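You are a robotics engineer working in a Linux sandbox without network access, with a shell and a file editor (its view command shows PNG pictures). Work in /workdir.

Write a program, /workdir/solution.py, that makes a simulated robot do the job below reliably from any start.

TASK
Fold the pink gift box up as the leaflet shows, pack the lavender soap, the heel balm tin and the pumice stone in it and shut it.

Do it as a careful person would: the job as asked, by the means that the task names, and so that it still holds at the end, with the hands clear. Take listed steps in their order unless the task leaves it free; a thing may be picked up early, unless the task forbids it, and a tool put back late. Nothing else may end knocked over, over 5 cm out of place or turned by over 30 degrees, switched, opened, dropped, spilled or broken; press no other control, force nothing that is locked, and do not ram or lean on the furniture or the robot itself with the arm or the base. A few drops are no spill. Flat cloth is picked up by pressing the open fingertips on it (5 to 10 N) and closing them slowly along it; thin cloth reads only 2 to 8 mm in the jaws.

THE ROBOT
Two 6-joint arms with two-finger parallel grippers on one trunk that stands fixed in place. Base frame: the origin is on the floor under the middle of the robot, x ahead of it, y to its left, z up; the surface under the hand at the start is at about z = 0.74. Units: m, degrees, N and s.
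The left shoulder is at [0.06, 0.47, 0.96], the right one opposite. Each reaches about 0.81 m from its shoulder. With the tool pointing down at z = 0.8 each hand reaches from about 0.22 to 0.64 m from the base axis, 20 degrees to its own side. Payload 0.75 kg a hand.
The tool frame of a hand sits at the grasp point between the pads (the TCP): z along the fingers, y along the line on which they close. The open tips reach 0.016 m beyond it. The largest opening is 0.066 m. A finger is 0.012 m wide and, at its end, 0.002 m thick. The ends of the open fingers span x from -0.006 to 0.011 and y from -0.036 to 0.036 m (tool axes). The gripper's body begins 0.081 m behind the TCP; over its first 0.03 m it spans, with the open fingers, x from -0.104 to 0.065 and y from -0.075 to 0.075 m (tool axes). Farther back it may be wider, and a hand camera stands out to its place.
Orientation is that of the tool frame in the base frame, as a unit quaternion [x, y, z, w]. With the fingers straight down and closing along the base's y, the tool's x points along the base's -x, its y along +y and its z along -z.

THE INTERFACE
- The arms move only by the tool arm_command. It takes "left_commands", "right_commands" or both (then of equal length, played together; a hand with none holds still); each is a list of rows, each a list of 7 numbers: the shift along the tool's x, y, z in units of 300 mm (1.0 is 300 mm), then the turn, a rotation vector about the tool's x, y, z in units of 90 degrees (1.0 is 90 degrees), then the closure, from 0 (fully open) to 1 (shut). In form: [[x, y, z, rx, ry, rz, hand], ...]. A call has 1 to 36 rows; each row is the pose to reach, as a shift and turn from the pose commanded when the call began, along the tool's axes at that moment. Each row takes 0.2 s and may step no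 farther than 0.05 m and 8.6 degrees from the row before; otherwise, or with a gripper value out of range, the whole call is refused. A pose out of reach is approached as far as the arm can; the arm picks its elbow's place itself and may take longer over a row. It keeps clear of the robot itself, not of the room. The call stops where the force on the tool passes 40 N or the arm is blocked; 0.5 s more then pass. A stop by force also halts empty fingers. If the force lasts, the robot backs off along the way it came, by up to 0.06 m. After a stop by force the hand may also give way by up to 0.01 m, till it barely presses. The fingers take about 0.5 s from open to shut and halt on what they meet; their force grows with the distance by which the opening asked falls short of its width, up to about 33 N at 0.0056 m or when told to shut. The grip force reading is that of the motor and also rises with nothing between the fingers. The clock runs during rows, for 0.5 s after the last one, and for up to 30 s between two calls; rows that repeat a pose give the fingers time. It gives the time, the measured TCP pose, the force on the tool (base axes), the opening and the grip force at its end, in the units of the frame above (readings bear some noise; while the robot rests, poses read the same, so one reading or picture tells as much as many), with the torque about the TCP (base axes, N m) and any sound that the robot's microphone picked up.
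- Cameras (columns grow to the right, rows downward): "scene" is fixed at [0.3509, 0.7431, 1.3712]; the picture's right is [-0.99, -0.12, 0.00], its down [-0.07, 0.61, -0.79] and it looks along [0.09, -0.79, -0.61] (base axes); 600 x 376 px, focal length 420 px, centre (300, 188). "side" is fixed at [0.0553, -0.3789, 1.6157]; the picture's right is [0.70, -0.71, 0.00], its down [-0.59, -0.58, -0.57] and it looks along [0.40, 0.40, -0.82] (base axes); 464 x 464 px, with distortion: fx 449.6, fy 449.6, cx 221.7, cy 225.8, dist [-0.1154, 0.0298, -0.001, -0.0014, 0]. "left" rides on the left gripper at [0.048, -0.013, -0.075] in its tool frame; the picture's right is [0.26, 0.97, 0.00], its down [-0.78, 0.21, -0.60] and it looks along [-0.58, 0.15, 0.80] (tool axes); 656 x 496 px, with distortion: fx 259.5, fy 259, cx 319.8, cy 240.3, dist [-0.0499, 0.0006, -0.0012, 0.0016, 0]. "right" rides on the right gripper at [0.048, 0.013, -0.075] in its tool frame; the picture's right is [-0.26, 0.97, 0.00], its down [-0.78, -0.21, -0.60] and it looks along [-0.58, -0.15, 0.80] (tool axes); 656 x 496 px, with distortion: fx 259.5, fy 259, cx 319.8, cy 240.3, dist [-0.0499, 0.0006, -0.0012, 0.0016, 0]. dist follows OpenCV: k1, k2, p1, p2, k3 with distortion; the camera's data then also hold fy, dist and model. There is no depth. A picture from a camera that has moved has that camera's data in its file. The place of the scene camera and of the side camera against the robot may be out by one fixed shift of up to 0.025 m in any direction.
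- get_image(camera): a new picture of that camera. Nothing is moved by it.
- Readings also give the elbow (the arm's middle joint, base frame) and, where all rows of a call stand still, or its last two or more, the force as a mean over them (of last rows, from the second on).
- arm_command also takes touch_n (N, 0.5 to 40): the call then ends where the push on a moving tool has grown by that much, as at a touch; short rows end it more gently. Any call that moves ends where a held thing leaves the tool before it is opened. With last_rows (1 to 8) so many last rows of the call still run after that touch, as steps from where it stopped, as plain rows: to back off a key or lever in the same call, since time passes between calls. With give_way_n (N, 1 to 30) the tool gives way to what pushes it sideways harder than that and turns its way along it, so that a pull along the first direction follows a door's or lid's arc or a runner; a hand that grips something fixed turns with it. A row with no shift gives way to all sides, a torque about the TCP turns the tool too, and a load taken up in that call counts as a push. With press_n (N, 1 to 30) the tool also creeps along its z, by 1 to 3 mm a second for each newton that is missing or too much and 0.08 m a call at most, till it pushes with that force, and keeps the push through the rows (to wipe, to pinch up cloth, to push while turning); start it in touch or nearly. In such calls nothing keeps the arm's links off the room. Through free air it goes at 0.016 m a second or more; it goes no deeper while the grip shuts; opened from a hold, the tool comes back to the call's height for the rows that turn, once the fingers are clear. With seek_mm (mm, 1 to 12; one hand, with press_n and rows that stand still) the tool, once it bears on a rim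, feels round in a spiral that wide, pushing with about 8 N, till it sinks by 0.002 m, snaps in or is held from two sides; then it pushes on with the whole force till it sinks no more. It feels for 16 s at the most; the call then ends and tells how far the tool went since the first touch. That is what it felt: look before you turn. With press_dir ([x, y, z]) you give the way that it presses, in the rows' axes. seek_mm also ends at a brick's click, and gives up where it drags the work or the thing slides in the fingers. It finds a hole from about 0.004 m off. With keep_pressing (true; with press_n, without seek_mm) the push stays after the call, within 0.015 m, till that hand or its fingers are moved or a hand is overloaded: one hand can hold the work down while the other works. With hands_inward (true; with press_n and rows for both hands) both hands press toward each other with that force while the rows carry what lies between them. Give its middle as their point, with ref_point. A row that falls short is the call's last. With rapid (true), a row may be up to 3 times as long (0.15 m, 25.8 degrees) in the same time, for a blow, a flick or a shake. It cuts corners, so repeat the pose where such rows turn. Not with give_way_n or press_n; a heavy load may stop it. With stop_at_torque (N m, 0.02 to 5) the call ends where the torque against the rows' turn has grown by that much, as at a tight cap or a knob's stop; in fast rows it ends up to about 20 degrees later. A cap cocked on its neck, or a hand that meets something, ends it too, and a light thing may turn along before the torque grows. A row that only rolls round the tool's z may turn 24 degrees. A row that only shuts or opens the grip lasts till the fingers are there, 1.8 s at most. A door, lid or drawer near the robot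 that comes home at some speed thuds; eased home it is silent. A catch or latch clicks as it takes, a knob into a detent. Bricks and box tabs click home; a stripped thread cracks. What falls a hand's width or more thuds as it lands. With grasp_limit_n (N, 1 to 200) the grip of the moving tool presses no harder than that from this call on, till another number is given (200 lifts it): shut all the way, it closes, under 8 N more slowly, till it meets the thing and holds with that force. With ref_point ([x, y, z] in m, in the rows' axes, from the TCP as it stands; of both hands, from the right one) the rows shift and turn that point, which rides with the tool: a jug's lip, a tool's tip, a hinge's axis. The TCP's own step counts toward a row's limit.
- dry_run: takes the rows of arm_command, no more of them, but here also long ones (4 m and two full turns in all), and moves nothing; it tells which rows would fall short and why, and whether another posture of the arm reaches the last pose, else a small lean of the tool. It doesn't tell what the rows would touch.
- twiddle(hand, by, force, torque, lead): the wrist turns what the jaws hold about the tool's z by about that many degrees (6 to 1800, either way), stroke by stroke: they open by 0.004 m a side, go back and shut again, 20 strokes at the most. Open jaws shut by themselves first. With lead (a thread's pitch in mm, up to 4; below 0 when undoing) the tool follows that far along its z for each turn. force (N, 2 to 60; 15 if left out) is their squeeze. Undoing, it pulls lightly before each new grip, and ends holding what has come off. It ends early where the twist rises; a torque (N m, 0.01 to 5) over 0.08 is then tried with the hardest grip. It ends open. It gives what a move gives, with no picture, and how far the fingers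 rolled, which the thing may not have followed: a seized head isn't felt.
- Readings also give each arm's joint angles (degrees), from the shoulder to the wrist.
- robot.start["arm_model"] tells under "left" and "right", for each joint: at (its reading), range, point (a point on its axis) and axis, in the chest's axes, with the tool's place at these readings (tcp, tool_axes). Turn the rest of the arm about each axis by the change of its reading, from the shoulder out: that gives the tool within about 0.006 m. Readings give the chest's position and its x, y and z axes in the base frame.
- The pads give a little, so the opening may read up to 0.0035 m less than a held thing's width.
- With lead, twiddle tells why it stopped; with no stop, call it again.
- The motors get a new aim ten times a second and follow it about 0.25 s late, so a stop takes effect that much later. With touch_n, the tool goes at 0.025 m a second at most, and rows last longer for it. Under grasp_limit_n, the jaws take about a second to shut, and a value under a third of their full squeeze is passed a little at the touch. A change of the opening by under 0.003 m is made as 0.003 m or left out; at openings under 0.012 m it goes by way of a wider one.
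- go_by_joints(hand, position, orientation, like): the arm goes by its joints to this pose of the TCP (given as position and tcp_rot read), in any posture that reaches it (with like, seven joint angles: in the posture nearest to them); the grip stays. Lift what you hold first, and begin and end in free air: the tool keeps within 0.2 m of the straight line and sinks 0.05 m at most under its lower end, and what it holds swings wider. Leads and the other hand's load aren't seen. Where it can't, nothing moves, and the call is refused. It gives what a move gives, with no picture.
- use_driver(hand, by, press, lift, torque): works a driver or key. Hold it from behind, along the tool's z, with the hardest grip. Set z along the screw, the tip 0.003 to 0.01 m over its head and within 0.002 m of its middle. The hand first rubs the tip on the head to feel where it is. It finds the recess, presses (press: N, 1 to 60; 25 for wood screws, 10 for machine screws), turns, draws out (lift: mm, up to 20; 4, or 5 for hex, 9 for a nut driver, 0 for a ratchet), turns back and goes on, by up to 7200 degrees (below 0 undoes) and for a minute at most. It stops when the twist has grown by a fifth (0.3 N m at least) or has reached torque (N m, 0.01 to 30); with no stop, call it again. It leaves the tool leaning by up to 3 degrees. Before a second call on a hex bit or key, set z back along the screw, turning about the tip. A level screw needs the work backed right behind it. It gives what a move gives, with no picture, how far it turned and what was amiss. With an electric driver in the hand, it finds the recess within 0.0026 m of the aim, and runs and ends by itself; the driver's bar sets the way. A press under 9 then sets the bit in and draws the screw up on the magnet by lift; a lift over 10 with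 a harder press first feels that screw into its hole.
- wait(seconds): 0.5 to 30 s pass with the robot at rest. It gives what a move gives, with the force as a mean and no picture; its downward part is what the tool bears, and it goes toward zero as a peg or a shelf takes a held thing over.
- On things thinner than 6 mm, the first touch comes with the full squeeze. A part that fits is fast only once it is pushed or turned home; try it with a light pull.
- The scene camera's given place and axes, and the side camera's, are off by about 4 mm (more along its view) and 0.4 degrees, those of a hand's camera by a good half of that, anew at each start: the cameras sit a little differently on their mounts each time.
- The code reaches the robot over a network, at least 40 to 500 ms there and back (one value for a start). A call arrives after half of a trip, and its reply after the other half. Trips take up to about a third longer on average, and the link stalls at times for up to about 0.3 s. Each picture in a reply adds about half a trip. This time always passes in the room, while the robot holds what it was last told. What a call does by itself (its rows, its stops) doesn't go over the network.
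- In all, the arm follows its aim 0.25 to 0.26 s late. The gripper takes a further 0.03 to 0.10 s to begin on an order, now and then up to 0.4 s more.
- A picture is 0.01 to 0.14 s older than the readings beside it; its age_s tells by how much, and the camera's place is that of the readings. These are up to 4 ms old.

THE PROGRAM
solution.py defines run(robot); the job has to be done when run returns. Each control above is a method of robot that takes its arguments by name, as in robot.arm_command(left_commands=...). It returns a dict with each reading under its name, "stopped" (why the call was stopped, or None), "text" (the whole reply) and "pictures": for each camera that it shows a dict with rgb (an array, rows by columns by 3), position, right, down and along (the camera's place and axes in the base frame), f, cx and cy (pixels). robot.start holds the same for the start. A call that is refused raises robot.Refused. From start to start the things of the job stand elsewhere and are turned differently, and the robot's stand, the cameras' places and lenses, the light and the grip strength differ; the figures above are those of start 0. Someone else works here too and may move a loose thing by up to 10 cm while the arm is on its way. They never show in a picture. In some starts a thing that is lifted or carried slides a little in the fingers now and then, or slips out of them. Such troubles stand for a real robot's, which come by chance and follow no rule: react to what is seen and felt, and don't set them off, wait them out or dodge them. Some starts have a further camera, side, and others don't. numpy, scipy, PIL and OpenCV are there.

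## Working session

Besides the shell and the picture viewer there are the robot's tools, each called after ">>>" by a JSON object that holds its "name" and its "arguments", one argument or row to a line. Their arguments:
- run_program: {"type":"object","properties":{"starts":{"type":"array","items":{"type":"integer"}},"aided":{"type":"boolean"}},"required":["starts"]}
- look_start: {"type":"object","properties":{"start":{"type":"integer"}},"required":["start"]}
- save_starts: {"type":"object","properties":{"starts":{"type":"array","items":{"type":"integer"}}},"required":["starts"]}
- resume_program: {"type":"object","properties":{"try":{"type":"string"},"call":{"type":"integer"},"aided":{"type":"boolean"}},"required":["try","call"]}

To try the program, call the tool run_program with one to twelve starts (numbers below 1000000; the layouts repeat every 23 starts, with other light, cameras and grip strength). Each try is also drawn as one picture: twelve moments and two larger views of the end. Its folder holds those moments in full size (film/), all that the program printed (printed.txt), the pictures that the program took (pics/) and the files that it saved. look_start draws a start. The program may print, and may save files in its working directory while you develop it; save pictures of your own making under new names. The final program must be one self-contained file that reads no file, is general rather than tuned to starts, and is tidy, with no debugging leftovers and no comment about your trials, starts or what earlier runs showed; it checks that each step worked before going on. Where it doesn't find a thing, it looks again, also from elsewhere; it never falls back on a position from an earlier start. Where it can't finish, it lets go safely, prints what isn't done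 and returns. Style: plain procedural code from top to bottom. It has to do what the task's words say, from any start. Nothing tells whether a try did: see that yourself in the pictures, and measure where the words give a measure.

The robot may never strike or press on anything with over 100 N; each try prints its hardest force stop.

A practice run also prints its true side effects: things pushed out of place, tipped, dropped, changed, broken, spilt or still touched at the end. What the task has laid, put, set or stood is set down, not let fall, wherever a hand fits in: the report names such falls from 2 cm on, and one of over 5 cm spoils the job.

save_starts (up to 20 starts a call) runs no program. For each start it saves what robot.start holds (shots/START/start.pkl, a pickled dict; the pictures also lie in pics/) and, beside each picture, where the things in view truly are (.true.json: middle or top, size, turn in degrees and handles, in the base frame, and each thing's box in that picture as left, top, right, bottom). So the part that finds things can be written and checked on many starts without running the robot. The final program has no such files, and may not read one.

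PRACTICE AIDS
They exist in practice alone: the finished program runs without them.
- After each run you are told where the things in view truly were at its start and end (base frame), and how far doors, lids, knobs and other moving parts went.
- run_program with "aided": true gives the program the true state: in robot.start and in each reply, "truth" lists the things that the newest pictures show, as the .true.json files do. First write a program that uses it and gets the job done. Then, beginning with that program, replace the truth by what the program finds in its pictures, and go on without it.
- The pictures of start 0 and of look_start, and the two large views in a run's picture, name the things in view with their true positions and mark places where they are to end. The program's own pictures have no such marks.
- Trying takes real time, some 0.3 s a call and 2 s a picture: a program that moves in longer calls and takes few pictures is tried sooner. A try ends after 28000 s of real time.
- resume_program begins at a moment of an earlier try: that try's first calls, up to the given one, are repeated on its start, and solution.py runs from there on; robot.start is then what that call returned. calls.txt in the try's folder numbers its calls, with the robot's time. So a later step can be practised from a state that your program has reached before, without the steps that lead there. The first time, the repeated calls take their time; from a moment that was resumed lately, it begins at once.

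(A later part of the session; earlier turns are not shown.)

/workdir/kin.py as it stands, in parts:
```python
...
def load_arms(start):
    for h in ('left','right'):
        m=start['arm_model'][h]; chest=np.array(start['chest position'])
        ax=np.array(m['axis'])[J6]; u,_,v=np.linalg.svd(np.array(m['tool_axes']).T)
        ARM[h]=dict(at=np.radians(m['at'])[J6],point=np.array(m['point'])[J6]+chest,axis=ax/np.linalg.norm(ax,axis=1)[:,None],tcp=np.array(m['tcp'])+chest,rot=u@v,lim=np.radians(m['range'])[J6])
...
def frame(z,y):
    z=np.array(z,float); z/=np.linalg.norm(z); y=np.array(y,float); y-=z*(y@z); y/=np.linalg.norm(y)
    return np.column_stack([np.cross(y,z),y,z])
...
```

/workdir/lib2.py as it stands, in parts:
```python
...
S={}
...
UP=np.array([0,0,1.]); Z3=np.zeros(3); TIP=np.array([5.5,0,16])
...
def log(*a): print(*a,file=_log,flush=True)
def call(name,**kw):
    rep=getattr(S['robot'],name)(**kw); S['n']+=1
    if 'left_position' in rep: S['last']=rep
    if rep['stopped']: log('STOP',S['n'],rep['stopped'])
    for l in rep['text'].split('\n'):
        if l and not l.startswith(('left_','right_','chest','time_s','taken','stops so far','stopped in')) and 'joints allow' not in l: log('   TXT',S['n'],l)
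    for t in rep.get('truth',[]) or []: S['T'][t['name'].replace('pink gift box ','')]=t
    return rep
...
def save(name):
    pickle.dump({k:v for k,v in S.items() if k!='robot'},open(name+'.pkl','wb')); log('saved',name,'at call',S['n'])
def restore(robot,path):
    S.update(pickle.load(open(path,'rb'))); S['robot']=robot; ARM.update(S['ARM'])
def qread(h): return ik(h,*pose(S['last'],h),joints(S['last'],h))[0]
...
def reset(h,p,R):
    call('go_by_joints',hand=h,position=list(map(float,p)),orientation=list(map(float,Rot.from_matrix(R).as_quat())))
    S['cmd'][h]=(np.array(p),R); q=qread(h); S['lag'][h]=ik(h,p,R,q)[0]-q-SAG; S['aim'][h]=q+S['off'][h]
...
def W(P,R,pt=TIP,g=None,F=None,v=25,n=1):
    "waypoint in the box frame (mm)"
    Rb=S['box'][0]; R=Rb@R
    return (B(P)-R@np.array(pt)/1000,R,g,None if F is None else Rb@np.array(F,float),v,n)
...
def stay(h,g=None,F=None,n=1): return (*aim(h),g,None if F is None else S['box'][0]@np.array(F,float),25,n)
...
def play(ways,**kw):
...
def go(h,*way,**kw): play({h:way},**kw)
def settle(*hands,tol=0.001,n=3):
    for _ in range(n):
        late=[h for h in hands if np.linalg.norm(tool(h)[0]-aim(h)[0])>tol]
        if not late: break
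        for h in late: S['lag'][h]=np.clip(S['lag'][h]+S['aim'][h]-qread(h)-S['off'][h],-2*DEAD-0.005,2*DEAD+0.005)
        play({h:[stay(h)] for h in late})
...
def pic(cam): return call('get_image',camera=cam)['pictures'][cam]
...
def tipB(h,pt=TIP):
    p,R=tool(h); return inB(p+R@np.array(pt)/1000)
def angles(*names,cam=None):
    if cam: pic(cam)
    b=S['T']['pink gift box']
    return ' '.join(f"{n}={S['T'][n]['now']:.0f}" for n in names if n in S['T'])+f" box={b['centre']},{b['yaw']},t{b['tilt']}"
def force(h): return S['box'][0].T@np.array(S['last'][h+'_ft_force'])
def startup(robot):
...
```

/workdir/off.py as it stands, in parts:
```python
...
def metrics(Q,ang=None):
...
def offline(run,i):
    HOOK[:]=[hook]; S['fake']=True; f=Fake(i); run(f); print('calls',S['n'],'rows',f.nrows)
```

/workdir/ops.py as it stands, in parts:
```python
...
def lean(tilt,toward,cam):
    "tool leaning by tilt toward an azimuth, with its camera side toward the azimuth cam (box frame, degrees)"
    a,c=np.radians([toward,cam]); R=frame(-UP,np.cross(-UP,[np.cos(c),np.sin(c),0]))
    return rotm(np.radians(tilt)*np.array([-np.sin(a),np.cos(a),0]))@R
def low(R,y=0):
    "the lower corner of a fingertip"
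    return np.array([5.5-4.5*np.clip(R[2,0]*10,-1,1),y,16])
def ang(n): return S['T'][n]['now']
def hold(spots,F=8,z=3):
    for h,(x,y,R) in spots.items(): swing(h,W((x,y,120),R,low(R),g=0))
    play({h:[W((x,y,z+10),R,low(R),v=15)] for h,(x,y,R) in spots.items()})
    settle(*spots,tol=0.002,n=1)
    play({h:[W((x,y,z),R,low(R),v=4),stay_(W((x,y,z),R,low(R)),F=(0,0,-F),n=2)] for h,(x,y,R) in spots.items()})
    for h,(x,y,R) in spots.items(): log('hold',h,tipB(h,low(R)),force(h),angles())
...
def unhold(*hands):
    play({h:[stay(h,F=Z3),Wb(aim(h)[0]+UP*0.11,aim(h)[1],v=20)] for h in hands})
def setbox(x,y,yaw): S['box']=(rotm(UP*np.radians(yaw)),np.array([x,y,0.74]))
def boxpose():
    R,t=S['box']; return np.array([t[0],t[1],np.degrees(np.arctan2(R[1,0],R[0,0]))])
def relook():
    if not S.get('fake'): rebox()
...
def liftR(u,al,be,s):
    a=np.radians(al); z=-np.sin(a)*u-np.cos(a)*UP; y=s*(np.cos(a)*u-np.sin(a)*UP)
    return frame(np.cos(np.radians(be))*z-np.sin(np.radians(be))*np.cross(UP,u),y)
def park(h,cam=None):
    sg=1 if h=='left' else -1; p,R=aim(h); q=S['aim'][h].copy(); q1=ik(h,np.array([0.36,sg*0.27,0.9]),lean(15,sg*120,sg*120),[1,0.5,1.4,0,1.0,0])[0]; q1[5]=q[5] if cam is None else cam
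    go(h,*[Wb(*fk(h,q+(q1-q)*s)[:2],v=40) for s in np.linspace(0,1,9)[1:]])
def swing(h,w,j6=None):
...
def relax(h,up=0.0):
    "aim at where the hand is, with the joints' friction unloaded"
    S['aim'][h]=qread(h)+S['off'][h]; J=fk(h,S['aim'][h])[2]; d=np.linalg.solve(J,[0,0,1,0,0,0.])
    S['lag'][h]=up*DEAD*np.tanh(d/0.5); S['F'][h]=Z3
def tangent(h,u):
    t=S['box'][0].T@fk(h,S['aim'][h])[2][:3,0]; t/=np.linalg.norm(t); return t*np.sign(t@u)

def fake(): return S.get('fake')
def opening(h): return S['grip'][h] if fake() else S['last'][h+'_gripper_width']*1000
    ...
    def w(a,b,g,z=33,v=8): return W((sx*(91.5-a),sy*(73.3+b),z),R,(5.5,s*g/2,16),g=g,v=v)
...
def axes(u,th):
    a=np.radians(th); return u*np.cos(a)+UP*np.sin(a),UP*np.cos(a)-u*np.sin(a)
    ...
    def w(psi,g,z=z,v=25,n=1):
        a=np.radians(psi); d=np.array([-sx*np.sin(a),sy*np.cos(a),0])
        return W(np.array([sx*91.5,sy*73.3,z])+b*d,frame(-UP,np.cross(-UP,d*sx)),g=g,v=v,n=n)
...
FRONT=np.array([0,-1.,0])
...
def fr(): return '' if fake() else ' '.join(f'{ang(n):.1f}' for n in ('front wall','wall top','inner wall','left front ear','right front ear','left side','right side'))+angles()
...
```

```bash
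cd /workdir && cat >> ops.py <<'E'
def carry(goal,h='right'):
    "slides the box by its front wall"
    R=liftR(FRONT,0,0,-1); w=lambda z,g,**k: W((0,-73,z),R,g=g,**k)
    swing(h,w(110,40)); go(h,w(65,40),w(28,40,v=10),w(28,0,n=5),w(28,0,n=2)); start=boxpose(); way=[]
    n=int(max(2,np.linalg.norm(goal[:2]-start[:2])/0.012,abs(goal[2]-start[2])/3))
    for s in np.arange(1,n+1)/n: setbox(*(start+(np.array(goal)-start)*s)); way.append(w(29,0))
    go(h,*way); settle(h); go(h,w(28,40,n=4),w(65,40,v=10),w(110,40)); log('carried',goal,angles()); relook()
def pry2(h,holder,name,along,L,al,be,s,N=14,Fn=7,top=38,hinge=None):
    _,o,u,_=PANELS[name]; u=np.array([*u,0.]); O=np.array([*o,1.5])+along*np.abs(np.cross(UP,u)); R=liftR(u,al,be,s); pt=low(R,33*s)
    def tip(): d=tipB(h,pt)-O; return np.array([d@u-L,d@np.cross(UP,u),d[2]+1.5])
    swing(h,W(O+(L+4)*u+100*UP,R,pt,g=66))
    go(h,W(O+(L+4)*u+30*UP,R,pt,g=66,F=Z3),W(O+(L+4)*u+6*UP,R,pt,v=10)); settle(h)
    go(h,W(O+(L+4)*u-2*UP,R,pt,v=3,F=(0,0,-1))); m=f'{name} touch {tip()}'
    relax(h,0.5); go(h,stay(h),stay(h,F=tangent(h,-u)*4,n=3)); S['aim'][h]=qread(h)+S['off'][h]; m+=f' push {tip()}'
    P=tipB(h,pt); L1=(P-O)@u; F0=S['box'][0].T@S['F'][holder]
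    def arc(th):
        e,n=axes(u,th); return W(P+L1*(e-u),R,pt,F=-N*e+n*Fn*min(1,th/14),v=14)
    play({h:[stay(h,F=-N*u,n=3),*[arc(t) for t in np.linspace(0,top,9)[1:]]],holder:[stay(holder,F=F0+u*N*0.5,n=3)]})
    m+=f' | {tip()} {force(h)} {force(holder)} '+('' if fake() else f'{ang(name):.0f}'); call('wait',seconds=2); m+='' if fake() else f' {ang(name):.0f}'
    play({h:[(*arc(top)[:3],Z3,25,4),W(O+(L+12)*u+25*UP,R,pt,v=8)],holder:[stay(holder,F=F0,n=3)]}); log(m,'set',angles(name))
def over2(h,name,along,L,top,al,be,s,wait=8,Fc=3,th0=12):
    _,o,u,_=PANELS[name]; u=np.array([*u,0.]); O=np.array([*o,1.5])+along*np.abs(np.cross(UP,u)); R=liftR(u,al,be,s); pt=low(R,33*s); r=L-11
    slope=np.radians(al+5); down=-np.sin(slope)*u-np.cos(slope)*UP
    def arc(th,F,v=8):
        e,n=axes(u,th); g=np.interp(th,[60,110],[66,22])
        P=O+r*e-1.5*n if th>85-al else O+L*e-1.5*n+np.interp(th,[th0,35],[L*np.sin(np.radians(th0))-2,12])*down
        return W(P,R,low(R,g/2*s),g=g,F=F[0]*e+F[1]*n,v=v)
    def where():
        d=tipB(h,low(R,opening(h)/2*s))-O; return np.array([np.hypot(d@u,d[2]),(np.degrees(np.arctan2(d[2],d@u)+1.5/np.hypot(d@u,d[2]))+90)%360-90])
    a=lambda: '' if fake() else f'{ang(name):.0f}'
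    if np.linalg.norm(tipB(h,pt)-O-L*u)>50: swing(h,W(O+(L+8)*u+100*UP,R,pt,g=66))
    go(h,W(O+(L+8)*u+20*UP,R,pt),W(O+(L+8)*u+1*UP,R,pt,v=8)); settle(h)
    go(h,arc(th0,(-5,0),v=5),*[arc(t,(-5*np.interp(t,[35,70],[1,0]),Fc*np.interp(t,[th0,th0+20],[0,1])),v=5) for t in np.linspace(th0,70,8)[1:]]); m=f'{name} 70 {where()} {a()}'
    go(h,*[arc(t,(0,Fc)) for t in np.linspace(80,top,8)]); m+=f' over {where()} {a()} {force(h)}'
    extra=0
    for _ in range(3):
        e=top-where()[1]
        if e<2: break
        extra+=min(e,8); go(h,arc(top+extra,(0,Fc))); m+=f' more {where()} {a()}'
    call('wait',seconds=wait); m+=f' held {where()} {a()}'
    go(h,*[arc(t,(0,0),v=10) for t in np.linspace(top-10,80,6)],W(O+r*0.4*u+90*UP,R,pt)); log(m,'set',angles(name))
    S.setdefault('ang',{})[name]=95
E
cat > solution.py <<'E'
import sys; sys.path.insert(0,'/workdir')
from ops import *
def run(robot):
    if fake(): startup(robot); S['ang']={n:90 for n in PANELS if 'side' in n or 'ear' in n or n in('front wall','wall top','inner wall')}; setbox(0.388,-0.007,3); hold({'left':(0,58,lean(36,95,-95))},F=12)
    else: restore(robot,'/workdir/runs/030_start6/H.pkl')
    relook(); unhold('left'); park('left')
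    D=frame([0,0,-1],[0,1,0]); reset('right',[0.35,-0.25,0.95],D)
    hold({'right':(0,-72,lean(5,-90,-170))},F=14,z=52); log(fr()); unhold('right'); log(fr())
    carry(np.array([0.405,-0.06,0])); save('I')
    hold({'right':(0,165,lean(30,-115,110))},F=14); relook()
    pry2('left','right','left lid wing',25,40,10,18,-1); relook(); over2('left','left lid wing',25,40,160,10,18,-1); relook(); park('left'); save('J')
    pry2('left','right','right lid wing',25,40,10,18,-1); relook(); over2('left','right lid wing',25,40,160,10,18,-1); relook(); park('left'); save('K')
    pry2('left','right','lid flap',0,40.3,15,0,1); relook(); over2('left','lid flap',0,40.3,172,15,0,1); relook(); park('left'); save('L')
    pic('scene')
if __name__=='__main__':
    import off; off.offline(run,int(sys.argv[1]))
E
python3 solution.py 6 2>&1 | tail -30
```

```text
  tight ['hold:14', 'run:4', 'offline:65'] {'l.table': 21}
  tight ['unhold:18', 'run:6', 'offline:65'] {'l.table': 21}
  tight ['hold:12', 'run:10', 'offline:65'] {'r.card': 10}
  tight ['hold:14', 'run:10', 'offline:65'] {'r.card': 6}
  tight ['swing:48', 'pry2:201', 'run:11'] {'hands': 5}
  tight ['pry2:202', 'run:11', 'offline:65'] {'hands': 1}
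  tight ['pry2:203', 'run:11', 'offline:65'] {'hands': 1}
  tight ['pry2:204', 'run:11', 'offline:65'] {'hands': 3}
  tight ['pry2:208', 'run:11', 'offline:65'] {'r.card': 6, 'hands': 1}
  tight ['pry2:210', 'run:11', 'offline:65'] {'r.card': 6, 'hands': 2}
  tight ['over2:222', 'run:11', 'offline:65'] {'hands': 1}
  tight ['over2:223', 'run:11', 'offline:65'] {'hands': 1}
  tight ['over2:224', 'run:11', 'offline:65'] {'hands': 1}
  tight ['over2:231', 'run:11', 'offline:65'] {'hands': 1}
  tight ['park:39', 'run:11', 'offline:65'] {'hands': 2}
  tight ['pry2:208', 'run:12', 'offline:65'] {'r.card': 6}
  tight ['pry2:210', 'run:12', 'offline:65'] {'r.card': 6}
  tight ['pry2:208', 'run:13', 'offline:65'] {'r.card': 6}
  tight ['pry2:210', 'run:13', 'offline:65'] {'r.card': 6}
  tight ['over2:224', 'run:13', 'offline:65'] {'hands': 3}
  tight ['over2:231', 'run:13', 'offline:65'] {'hands': 3}
calls 74 rows 559
```

```bash
cd /workdir && cat > opt.py <<'E'
import sys
from ops import *
import off, pickle
load_arms(pickle.load(open('shots/6/start.pkl','rb')))
SC={'reach':1,'j5':1,'j46':1.5,'table':0.8,'platf':0.8,'leaflet':0.7,'card':1.3,'hands':0.6,'j2':5}
def post(h,w,q=None):
    sg=1 if h=='left' else -1; d=w[0][:2]-[0.06,sg*0.47]
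    for q0 in ([q] if q is not None else [[-sg*np.arctan2(d[1],d[0]),0.6,1.3,0,1.0,j] for j in (0,-2,2)]):
        q1,e=ik(h,w[0],w[1],q0)
        if e<5e-4 and q1[4]>0: return q1,0
    return q1,e+1e-3
def score(h,ways,holder,hw,angs):
    qh,e=post(holder,hw); bad=e; q=None; worst={}
    for w,a in zip(ways,angs):
        q,e=post(h,w,q); bad+=e; m=off.metrics({h:(q,w[2]),holder:(qh,0)},a); m['a.j2']=70-np.degrees(max(q[1],qh[1]))
        for k,v in m.items(): worst[k]=min(worst.get(k,1e9),v)
    v=np.array([x*SC[k.split('.')[-1]] for k,x in worst.items()])
    return -np.log(np.exp(-v/5).sum())*5-bad*3000,{k:round(x) for k,x in worst.items() if x*SC[k.split('.')[-1]]<40}
def search(f,x0,lo,hi,n=260,seed=0):
    r=np.random.default_rng(seed); x=np.array(x0,float); lo,hi=np.array(lo,float),np.array(hi,float); best=f(x)
    for i in range(n):
        y=np.clip(x+(hi-lo)*r.normal(size=len(x))*0.3*(1-i/n*0.85)*(r.random(len(x))<0.35),lo,hi); s=f(y)
        if s[0]>best[0]: x,best=y,s
    return np.round(x),round(best[0],1),best[1]
def foldways(name,along,L,al,be,s,top):
    _,o,u,_=PANELS[name]; u=np.array([*u,0.]); O=np.array([*o,1.5])+along*np.abs(np.cross(UP,u)); R=liftR(u,al,be,s); out=[W(O+(L+10)*u,R,low(R,33*s),g=66)]
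    ths=[0]+[t for t in (60,100,135) if t<top]+[top]
    for th in ths[1:]:
        e,n=axes(u,th); g=np.interp(th,[60,110],[66,22]); out.append(W(O+(L-9)*e,R,low(R,g/2*s),g=g))
    return out,ths
BUILT={n:90 for n in PANELS if 'side' in n or 'ear' in n or n in('front wall','wall top','inner wall')}
if __name__=='__main__':
    k=sys.argv[1]
    name,h,holder,s,L,top,ang0,x0,lo,hi={
    'near':('left lid wing','right','left',1,40,160,BUILT,[420,0,10,10,20,40,230,25,80,-100],[380,-10,0,8,-10,-20,150,0,0,-200],[450,25,35,20,35,70,255,35,160,200]),
    'nearL':('left lid wing','left','right',-1,40,160,BUILT,[420,0,30,10,20,50,150,25,-80,110],[380,-10,0,8,-10,-20,148,0,-160,-200],[450,25,35,20,35,70,255,35,0,200]),
    'far':('right lid wing','left','right',-1,40,160,BUILT,[400,0,25,10,18,-30,155,28,-115,110],[380,-10,0,8,-10,-60,148,0,-160,-200],[450,25,35,20,35,20,255,35,0,200]),
    'flap':('lid flap','left','right',1,40,172,dict(BUILT,**{'left lid wing':95,'right lid wing':95}),[400,0,0,15,0,0,190,30,-115,110],[380,-10,-40,8,-25,-50,185,0,-160,-200],[450,25,40,30,25,50,230,40,0,200])}[k]
    def f(x):
        setbox(x[0]/1000,-0.06,x[1]); ways,ths=foldways(name,x[2],L,x[3],x[4],s,top); R=lean(*x[7:])
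        return score(h,ways,holder,W((x[5],x[6],3),R,low(R)),[dict(ang0,**{name:t}) for t in ths])
    print(k,'[bx yaw along al be hx hy tilt toward cam]',*search(f,x0,lo,hi,n=500))
E
export OMP_NUM_THREADS=1 OPENBLAS_NUM_THREADS=1; time (python3 opt.py near & python3 opt.py nearL; wait; python3 opt.py far & python3 opt.py flap; wait)
```

```text
near [bx yaw along al be hx hy tilt toward cam] [450.  12.   0.   8.  32.  70. 254.  29.  65.  94.] 26.0 {'r.reach': 34, 'r.j5': 32, 'r.table': 48, 'r.platf': 43}
nearL [bx yaw along al be hx hy tilt toward cam] [ 417.   -4.   35.   14.   -4.   23.  148.   33. -114.  174.] 17.2 {'l.j5': 23, 'l.platf': 44, 'r.reach': 38, 'r.j5': 34, 'r.table': 34, 'r.card': 24, 'hands': 36}
flap [bx yaw along al be hx hy tilt toward cam] [ 402.    0.   40.   30.   -3.   -3.  185.   35. -119.  198.] 20.2 {'l.table': 48, 'r.reach': 38, 'r.j5': 31, 'r.table': 39, 'r.card': 23, 'hands': 39, 'a.j2': 8}
far [bx yaw along al be hx hy tilt toward cam] [ 380.    6.   35.   16.   26.  -10.  148.   28. -160.  200.] 31.2 {'r.card': 30, 'hands': 59}
real	2m16.385s
user	4m15.445s
sys	0m0.486s
```

```bash
cd /workdir && cat > solution.py <<'E'
import sys; sys.path.insert(0,'/workdir')
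from ops import *
def run(robot):
    if fake(): startup(robot); S['ang']={n:90 for n in PANELS if 'side' in n or 'ear' in n or n in('front wall','wall top','inner wall')}; setbox(0.388,-0.007,3); hold({'left':(0,58,lean(36,95,-95))},F=12)
    else: restore(robot,'/workdir/runs/030_start6/H.pkl')
    relook(); unhold('left'); park('left')
    D=frame([0,0,-1],[0,1,0]); reset('right',[0.35,-0.25,0.95],D)
    hold({'right':(0,-72,lean(5,-90,-170))},F=14,z=52); log(fr()); unhold('right'); log(fr())
    carry(np.array([0.408,-0.06,0])); save('I')
    hold({'right':(18,152,lean(33,-118,180))},F=14); relook()
    pry2('left','right','left lid wing',32,40,12,-2,-1,N=13,Fn=6); relook(); over2('left','left lid wing',32,40,160,12,-2,-1); relook(); park('left'); save('J')
    pry2('left','right','right lid wing',32,40,12,22,-1,N=13,Fn=6); relook(); over2('left','right lid wing',32,40,160,12,22,-1); relook(); park('left'); save('K')
    unhold('right'); hold({'right':(-3,187,lean(35,-119,198))},F=16); relook()
    pry2('left','right','lid flap',35,40.3,28,-3,1); relook(); over2('left','lid flap',35,40.3,170,28,-3,1); relook(); park('left'); save('L')
    pic('scene')
if __name__=='__main__':
    import off; off.offline(run,int(sys.argv[1]))
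E
python3 solution.py 6 2>&1 | tail -30
```

```text
  tight ['hold:14', 'run:4', 'offline:65'] {'l.table': 21}
  tight ['unhold:18', 'run:6', 'offline:65'] {'l.table': 21}
  tight ['over2:223', 'run:11', 'offline:65'] {'hands': 21}
  tight ['over2:224', 'run:11', 'offline:65'] {'hands': 18}
  tight ['over2:231', 'run:11', 'offline:65'] {'hands': 21}
calls 78 rows 572
```

```bash
cd /workdir && ls && wc -l *.py && cat solution.py
```

```text
A.pkl
B.pkl
C.pkl
D.pkl
D0.pkl
E.pkl
F.pkl
G.pkl
H.pkl
I.pkl
J.pkl
K.pkl
L
L.pkl
__pycache__
ana1.py
ana2.py
ana3.py
ana4.py
ana5.py
cal.pkl
kin.py
lib0.py
lib1.py
lib2.py
log.txt
model.py
mont.py
off.py
ops.py
opt.py
pics
runs
scan1.py
scan2.py
scan3.py
shots
solution.py
start0
tmpl.py
v
vis0.py
   11 ana1.py
   19 ana2.py
   19 ana3.py
   18 ana4.py
   16 ana5.py
   34 kin.py
   20 lib0.py
  114 lib1.py
  119 lib2.py
   23 model.py
   15 mont.py
   65 off.py
  232 ops.py
   42 opt.py
   18 scan1.py
   39 scan2.py
   12 scan3.py
   17 solution.py
   62 tmpl.py
   30 vis0.py
  925 total
import sys; sys.path.insert(0,'/workdir')
from ops import *
def run(robot):
    if fake(): startup(robot); S['ang']={n:90 for n in PANELS if 'side' in n or 'ear' in n or n in('front wall','wall top','inner wall')}; setbox(0.388,-0.007,3); hold({'left':(0,58,lean(36,95,-95))},F=12)
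    else: restore(robot,'/workdir/runs/030_start6/H.pkl')
    relook(); unhold('left'); park('left')
    D=frame([0,0,-1],[0,1,0]); reset('right',[0.35,-0.25,0.95],D)
    hold({'right':(0,-72,lean(5,-90,-170))},F=14,z=52); log(fr()); unhold('right'); log(fr())
    carry(np.array([0.408,-0.06,0])); save('I')
    hold({'right':(18,152,lean(33,-118,180))},F=14); relook()
    pry2('left','right','left lid wing',32,40,12,-2,-1,N=13,Fn=6); relook(); over2('left','left lid wing',32,40,160,12,-2,-1); relook(); park('left'); save('J')
    pry2('left','right','right lid wing',32,40,12,22,-1,N=13,Fn=6); relook(); over2('left','right lid wing',32,40,160,12,22,-1); relook(); park('left'); save('K')
    unhold('right'); hold({'right':(-3,187,lean(35,-119,198))},F=16); relook()
    pry2('left','right','lid flap',35,40.3,28,-3,1); relook(); over2('left','lid flap',35,40.3,170,28,-3,1); relook(); park('left'); save('L')
    pic('scene')
if __name__=='__main__':
    import off; off.offline(run,int(sys.argv[1]))
```

```bash
cd /workdir && cat lib2.py && cat model.py
```

```text
import numpy as np, pickle, os
from kin import *
from model import *
from scipy.optimize import least_squares
import tmpl
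tmpl.P2[:,1]+=0.0007
from vis0 import *
np.set_printoptions(linewidth=200,suppress=True,precision=1)
HANDS=('left','right')
S={}
DEAD=np.radians([0.3,0.8,0.55,0.3,0.2,0.3]); SAG=np.radians([0,-1.1,-0.5,0,-0.1,0])
KP=np.array([80.,190,160,25,70,10])
UP=np.array([0,0,1.]); Z3=np.zeros(3); TIP=np.array([5.5,0,16])
HOOK=[]
_log=open('log.txt','w')
def log(*a): print(*a,file=_log,flush=True)
def call(name,**kw):
    rep=getattr(S['robot'],name)(**kw); S['n']+=1
    if 'left_position' in rep: S['last']=rep
    if rep['stopped']: log('STOP',S['n'],rep['stopped'])
    for l in rep['text'].split('\n'):
        if l and not l.startswith(('left_','right_','chest','time_s','taken','stops so far','stopped in')) and 'joints allow' not in l: log('   TXT',S['n'],l)
    for t in rep.get('truth',[]) or []: S['T'][t['name'].replace('pink gift box ','')]=t
    return rep
def init(robot):
    S.update(robot=robot,n=0,last=robot.start,T={},grip={h:66. for h in HANDS},F={h:Z3 for h in HANDS},off={h:np.zeros(6) for h in HANDS},mount={h:np.zeros(3) for h in HANDS},cmd={},aim={},lag={},obs={h:[] for h in HANDS},hist=[])
    load_arms(robot.start); S['ARM']=ARM
    for t in robot.start.get('truth',[]): S['T'][t['name'].replace('pink gift box ','')]=t
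def save(name):
    pickle.dump({k:v for k,v in S.items() if k!='robot'},open(name+'.pkl','wb')); log('saved',name,'at call',S['n'])
def restore(robot,path):
    S.update(pickle.load(open(path,'rb'))); S['robot']=robot; ARM.update(S['ARM'])
def qread(h): return ik(h,*pose(S['last'],h),joints(S['last'],h))[0]
def tool(h): return fk(h,qread(h)+S['off'][h])[:2]
def aim(h): return fk(h,S['aim'][h])[:2]
def reset(h,p,R):
    call('go_by_joints',hand=h,position=list(map(float,p)),orientation=list(map(float,Rot.from_matrix(R).as_quat())))
    S['cmd'][h]=(np.array(p),R); q=qread(h); S['lag'][h]=ik(h,p,R,q)[0]-q-SAG; S['aim'][h]=q+S['off'][h]
def B(P):
    R,t=S['box']; return R@np.array(P,float)/1000+t
def inB(p):
    R,t=S['box']; return R.T@(p-t)*1000
def W(P,R,pt=TIP,g=None,F=None,v=25,n=1):
    "waypoint in the box frame (mm)"
    Rb=S['box'][0]; R=Rb@R
    return (B(P)-R@np.array(pt)/1000,R,g,None if F is None else Rb@np.array(F,float),v,n)
def Wb(p,R,g=None,F=None,v=25,n=1): return (np.array(p,float),R,g,None if F is None else np.array(F,float),v,n)
def stay(h,g=None,F=None,n=1): return (*aim(h),g,None if F is None else S['box'][0]@np.array(F,float),25,n)
def rows(h,way):
    p0,R0=aim(h); g0,F0=S['grip'][h],S['F'][h]; out=[]
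    for p,R,g,F,v,n in way:
        g=g0 if g is None else g; F=F0 if F is None else F; rv=Rot.from_matrix(R0.T@R).as_rotvec()
        n=int(max(n,np.ceil(np.linalg.norm(F-F0)/7),np.ceil(np.linalg.norm(p-p0)*1000/v),np.ceil(np.degrees(np.linalg.norm(rv))/6)))
        out+=[(p0+(p-p0)*s,R0@rotm(rv*s),g0+(g-g0)*s,F0+(F-F0)*s) for s in np.arange(1,n+1)/n]; p0,R0,g0,F0=p,R,g,F
    return out
def play(ways,**kw):
    paths={h:rows(h,w) for h,w in ways.items()}; n=max(map(len,paths.values())); cmds={}; qs={}
    for h,path in paths.items():
        path=path+[path[-1]]*(n-len(path)); q=S['aim'][h]; lag=S['lag'][h]; cmds[h]=[]; qs[h]=[]
        for p,R,g,F in path:
            q1,e=ik(h,p,R,q)
            if e>5e-4: raise RuntimeError(f'unreachable {h} {p*1000} {np.degrees(q1)} {e}')
            d=q1-q; lag=lag+(DEAD*np.sign(d)-lag)*(1-np.exp(-np.abs(d)/np.radians(0.4))); q=q1
            cmds[h].append((*fk(h,q-S['off'][h]+SAG+lag+fk(h,q)[2][:3].T@F/KP)[:2],1-g/66)); qs[h].append((q,g))
        S['aim'][h]=q; S['lag'][h]=lag; S['F'][h]=F; S['grip'][h]=g
    for f in HOOK: f(qs)
    i=0
    while i<n:
        args={}
        for h in paths:
            p0,R0=S['cmd'][h]
            args[h+'_commands']=[list(map(float,[*(R0.T@(p-p0)/0.3),*(Rot.from_matrix(R0.T@R).as_rotvec()/(np.pi/2)),min(1,max(0,g))])) for p,R,g in cmds[h][i:i+36]]
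            S['cmd'][h]=cmds[h][i:i+36][-1][:2]
        rep=call('arm_command',**args,**kw)
        if not rep['stopped']: i+=36; continue
        for h in paths: S['cmd'][h]=fk(h,qread(h)+SAG)[:2]
        if 'left the tool' in rep['stopped']: i+=int(rep['stopped'].split('row ')[1].split()[0])-1; continue
        for h in paths: S['aim'][h]=qread(h)+S['off'][h]; S['lag'][h]=np.zeros(6); S['F'][h]=Z3
        break
    for h in paths: S['hist'].append((h,S['aim'][h]-S['off'][h],ik(h,*S['cmd'][h],S['aim'][h])[0],qread(h),S['last'][h+'_ft_force'],S['last'][h+'_wrist_torque']))
def go(h,*way,**kw): play({h:way},**kw)
def settle(*hands,tol=0.001,n=3):
    for _ in range(n):
        late=[h for h in hands if np.linalg.norm(tool(h)[0]-aim(h)[0])>tol]
        if not late: break
        for h in late: S['lag'][h]=np.clip(S['lag'][h]+S['aim'][h]-qread(h)-S['off'][h],-2*DEAD-0.005,2*DEAD+0.005)
        play({h:[stay(h)] for h in late})
def rebox():
    b=S['T']['pink gift box']; a=np.radians(b['yaw']); S['box']=rotm(np.array([0,0,a])),np.array([*b['centre'][:2],0.74])
def pic(cam): return call('get_image',camera=cam)['pictures'][cam]
def calib(h):
    c=pic(h)
    if c is None: return
    Rb,tb=S['box']; f=tmpl.fit(c,Rb,tb); Rc,tc,_,_,n,md=f
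    pm,Rm=pose(S['last'],h); rel=camR(c).T@(pm-np.array(c['position'])); S['obs'][h].append((qread(h),Rb@(tc+Rc@rel)+tb,Rb@Rc@camR(c).T@Rm))
    sig=np.r_[np.radians([0.8,0.8,0.8,2.5,2,2.5]),[0.002]*3]
    def res(x):
        r=[x/sig]
        for q,pt,Rt in S['obs'][h]:
            p,R,_,_=fk(h,q+x[:6]); r+=[(p+R@x[6:]-pt)/0.001,Rot.from_matrix(R@Rt.T).as_rotvec()/0.005]
        return np.concatenate(r)
    x=least_squares(res,np.zeros(9),x_scale=sig).x
    S['aim'][h]=S['aim'][h]+x[:6]-S['off'][h]; S['off'][h]=x[:6]; S['mount'][h]=x[6:]
    log('calib',h,n,round(md,2),np.degrees(x[:6]),x[6:]*1000)
def tipB(h,pt=TIP):
    p,R=tool(h); return inB(p+R@np.array(pt)/1000)
def angles(*names,cam=None):
    if cam: pic(cam)
    b=S['T']['pink gift box']
    return ' '.join(f"{n}={S['T'][n]['now']:.0f}" for n in names if n in S['T'])+f" box={b['centre']},{b['yaw']},t{b['tilt']}"
def force(h): return S['box'][0].T@np.array(S['last'][h+'_ft_force'])
def startup(robot):
    init(robot); D=frame([0,0,-1],[0,1,0]); rebox()
    reset('left',[0.35,0.3,1.0],D); reset('right',[0.35,-0.3,1.0],D)
    for h,sg in (('left',1),('right',-1)):
        for p,z,y in (((-20,sg*70,150),(0.2,-sg*0.3,-1),(sg*0.6,1,0)),((-30,sg*40,100),(0.1,-sg*0.4,-1),(1,0,0)),((-50,sg*80,120),(0.3,-sg*0.3,-1),(0,1,0))):
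            Rb,tb=S['box']; go(h,Wb(np.array(p)/1000+[min(tb[0],0.44),tb[1],0.74],frame(z,np.array(y)*(sg if y[1]==0 else 1)))); calib(h)
        go(h,Wb([0.35,sg*0.3,0.95],D))
    save('cal')
import numpy as np
from kin import rotm
def _m(poly,s): return [(s*x,y) for x,y in poly][::s]
# name: (parent, hinge point, outward direction, outline)
PANELS={'base':(None,(0,0),(0,1),[(-91.5,-76.5),(91.5,-76.5),(91.5,76.5),(-91.5,76.5)]),
 'front wall':('base',(0,-76.5),(0,-1),[(-91.5,-124.7),(91.5,-124.7),(91.5,-76.5),(-91.5,-76.5)]),
 'wall top':('front wall',(0,-124.7),(0,-1),[(-87,-131.4),(87,-131.4),(87,-124.7),(-87,-124.7)]),
 'inner wall':('wall top',(0,-131.4),(0,-1),[(-86.5,-177.5),(86.5,-177.5),(87,-131.4),(-87,-131.4)]),
 'back wall':('base',(0,76.5),(0,1),[(-91.5,76.5),(91.5,76.5),(91.5,124.5),(-91.5,124.5)]),
 'lid':('back wall',(0,124.5),(0,1),[(-87,124.5),(87,124.5),(87,267.4),(-87,267.4)]),
 'lid flap':('lid',(0,267.4),(0,1),[(-81.3,267.4),(81.3,267.4),(71,307.7),(-71,307.7)])}
for s,n in ((-1,'left'),(1,'right')):
    PANELS[n+' side']=('base',(s*91.5,0),(s,0),_m([(91.5,-73.3),(139.6,-73.3),(139.6,73.3),(91.5,73.3)],s))
    PANELS[n+' front ear']=(n+' side',(s*117,-73.3),(0,-1),_m([(95,-132.3),(127,-132.3),(138,-111.3),(139.5,-73.3),(95,-73.3)],s))
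    PANELS[n+' back ear']=(n+' side',(s*117,73.3),(0,1),_m([(95,73.3),(139.5,73.3),(138,108.7),(127,127.7),(95,127.7)],s))
    PANELS[n+' lid wing']=('lid',(s*87,200),(s,0),_m([(87,129),(100,135.7),(115,150.7),(127,175.7),(127,245.7),(87,260.7)],s))
def panel_poses(ang):
    out={}
    for n,(par,o,u,_) in PANELS.items():
        if par is None: out[n]=(np.eye(3),np.zeros(3)); continue
        R0,t0=out[par]; o=np.array([*o,1.5]); r=rotm(np.cross([*u,0],[0,0,1.])*np.radians(ang.get(n,0)))
        out[n]=(R0@r,R0@(o-r@o)+t0)
    return out
```

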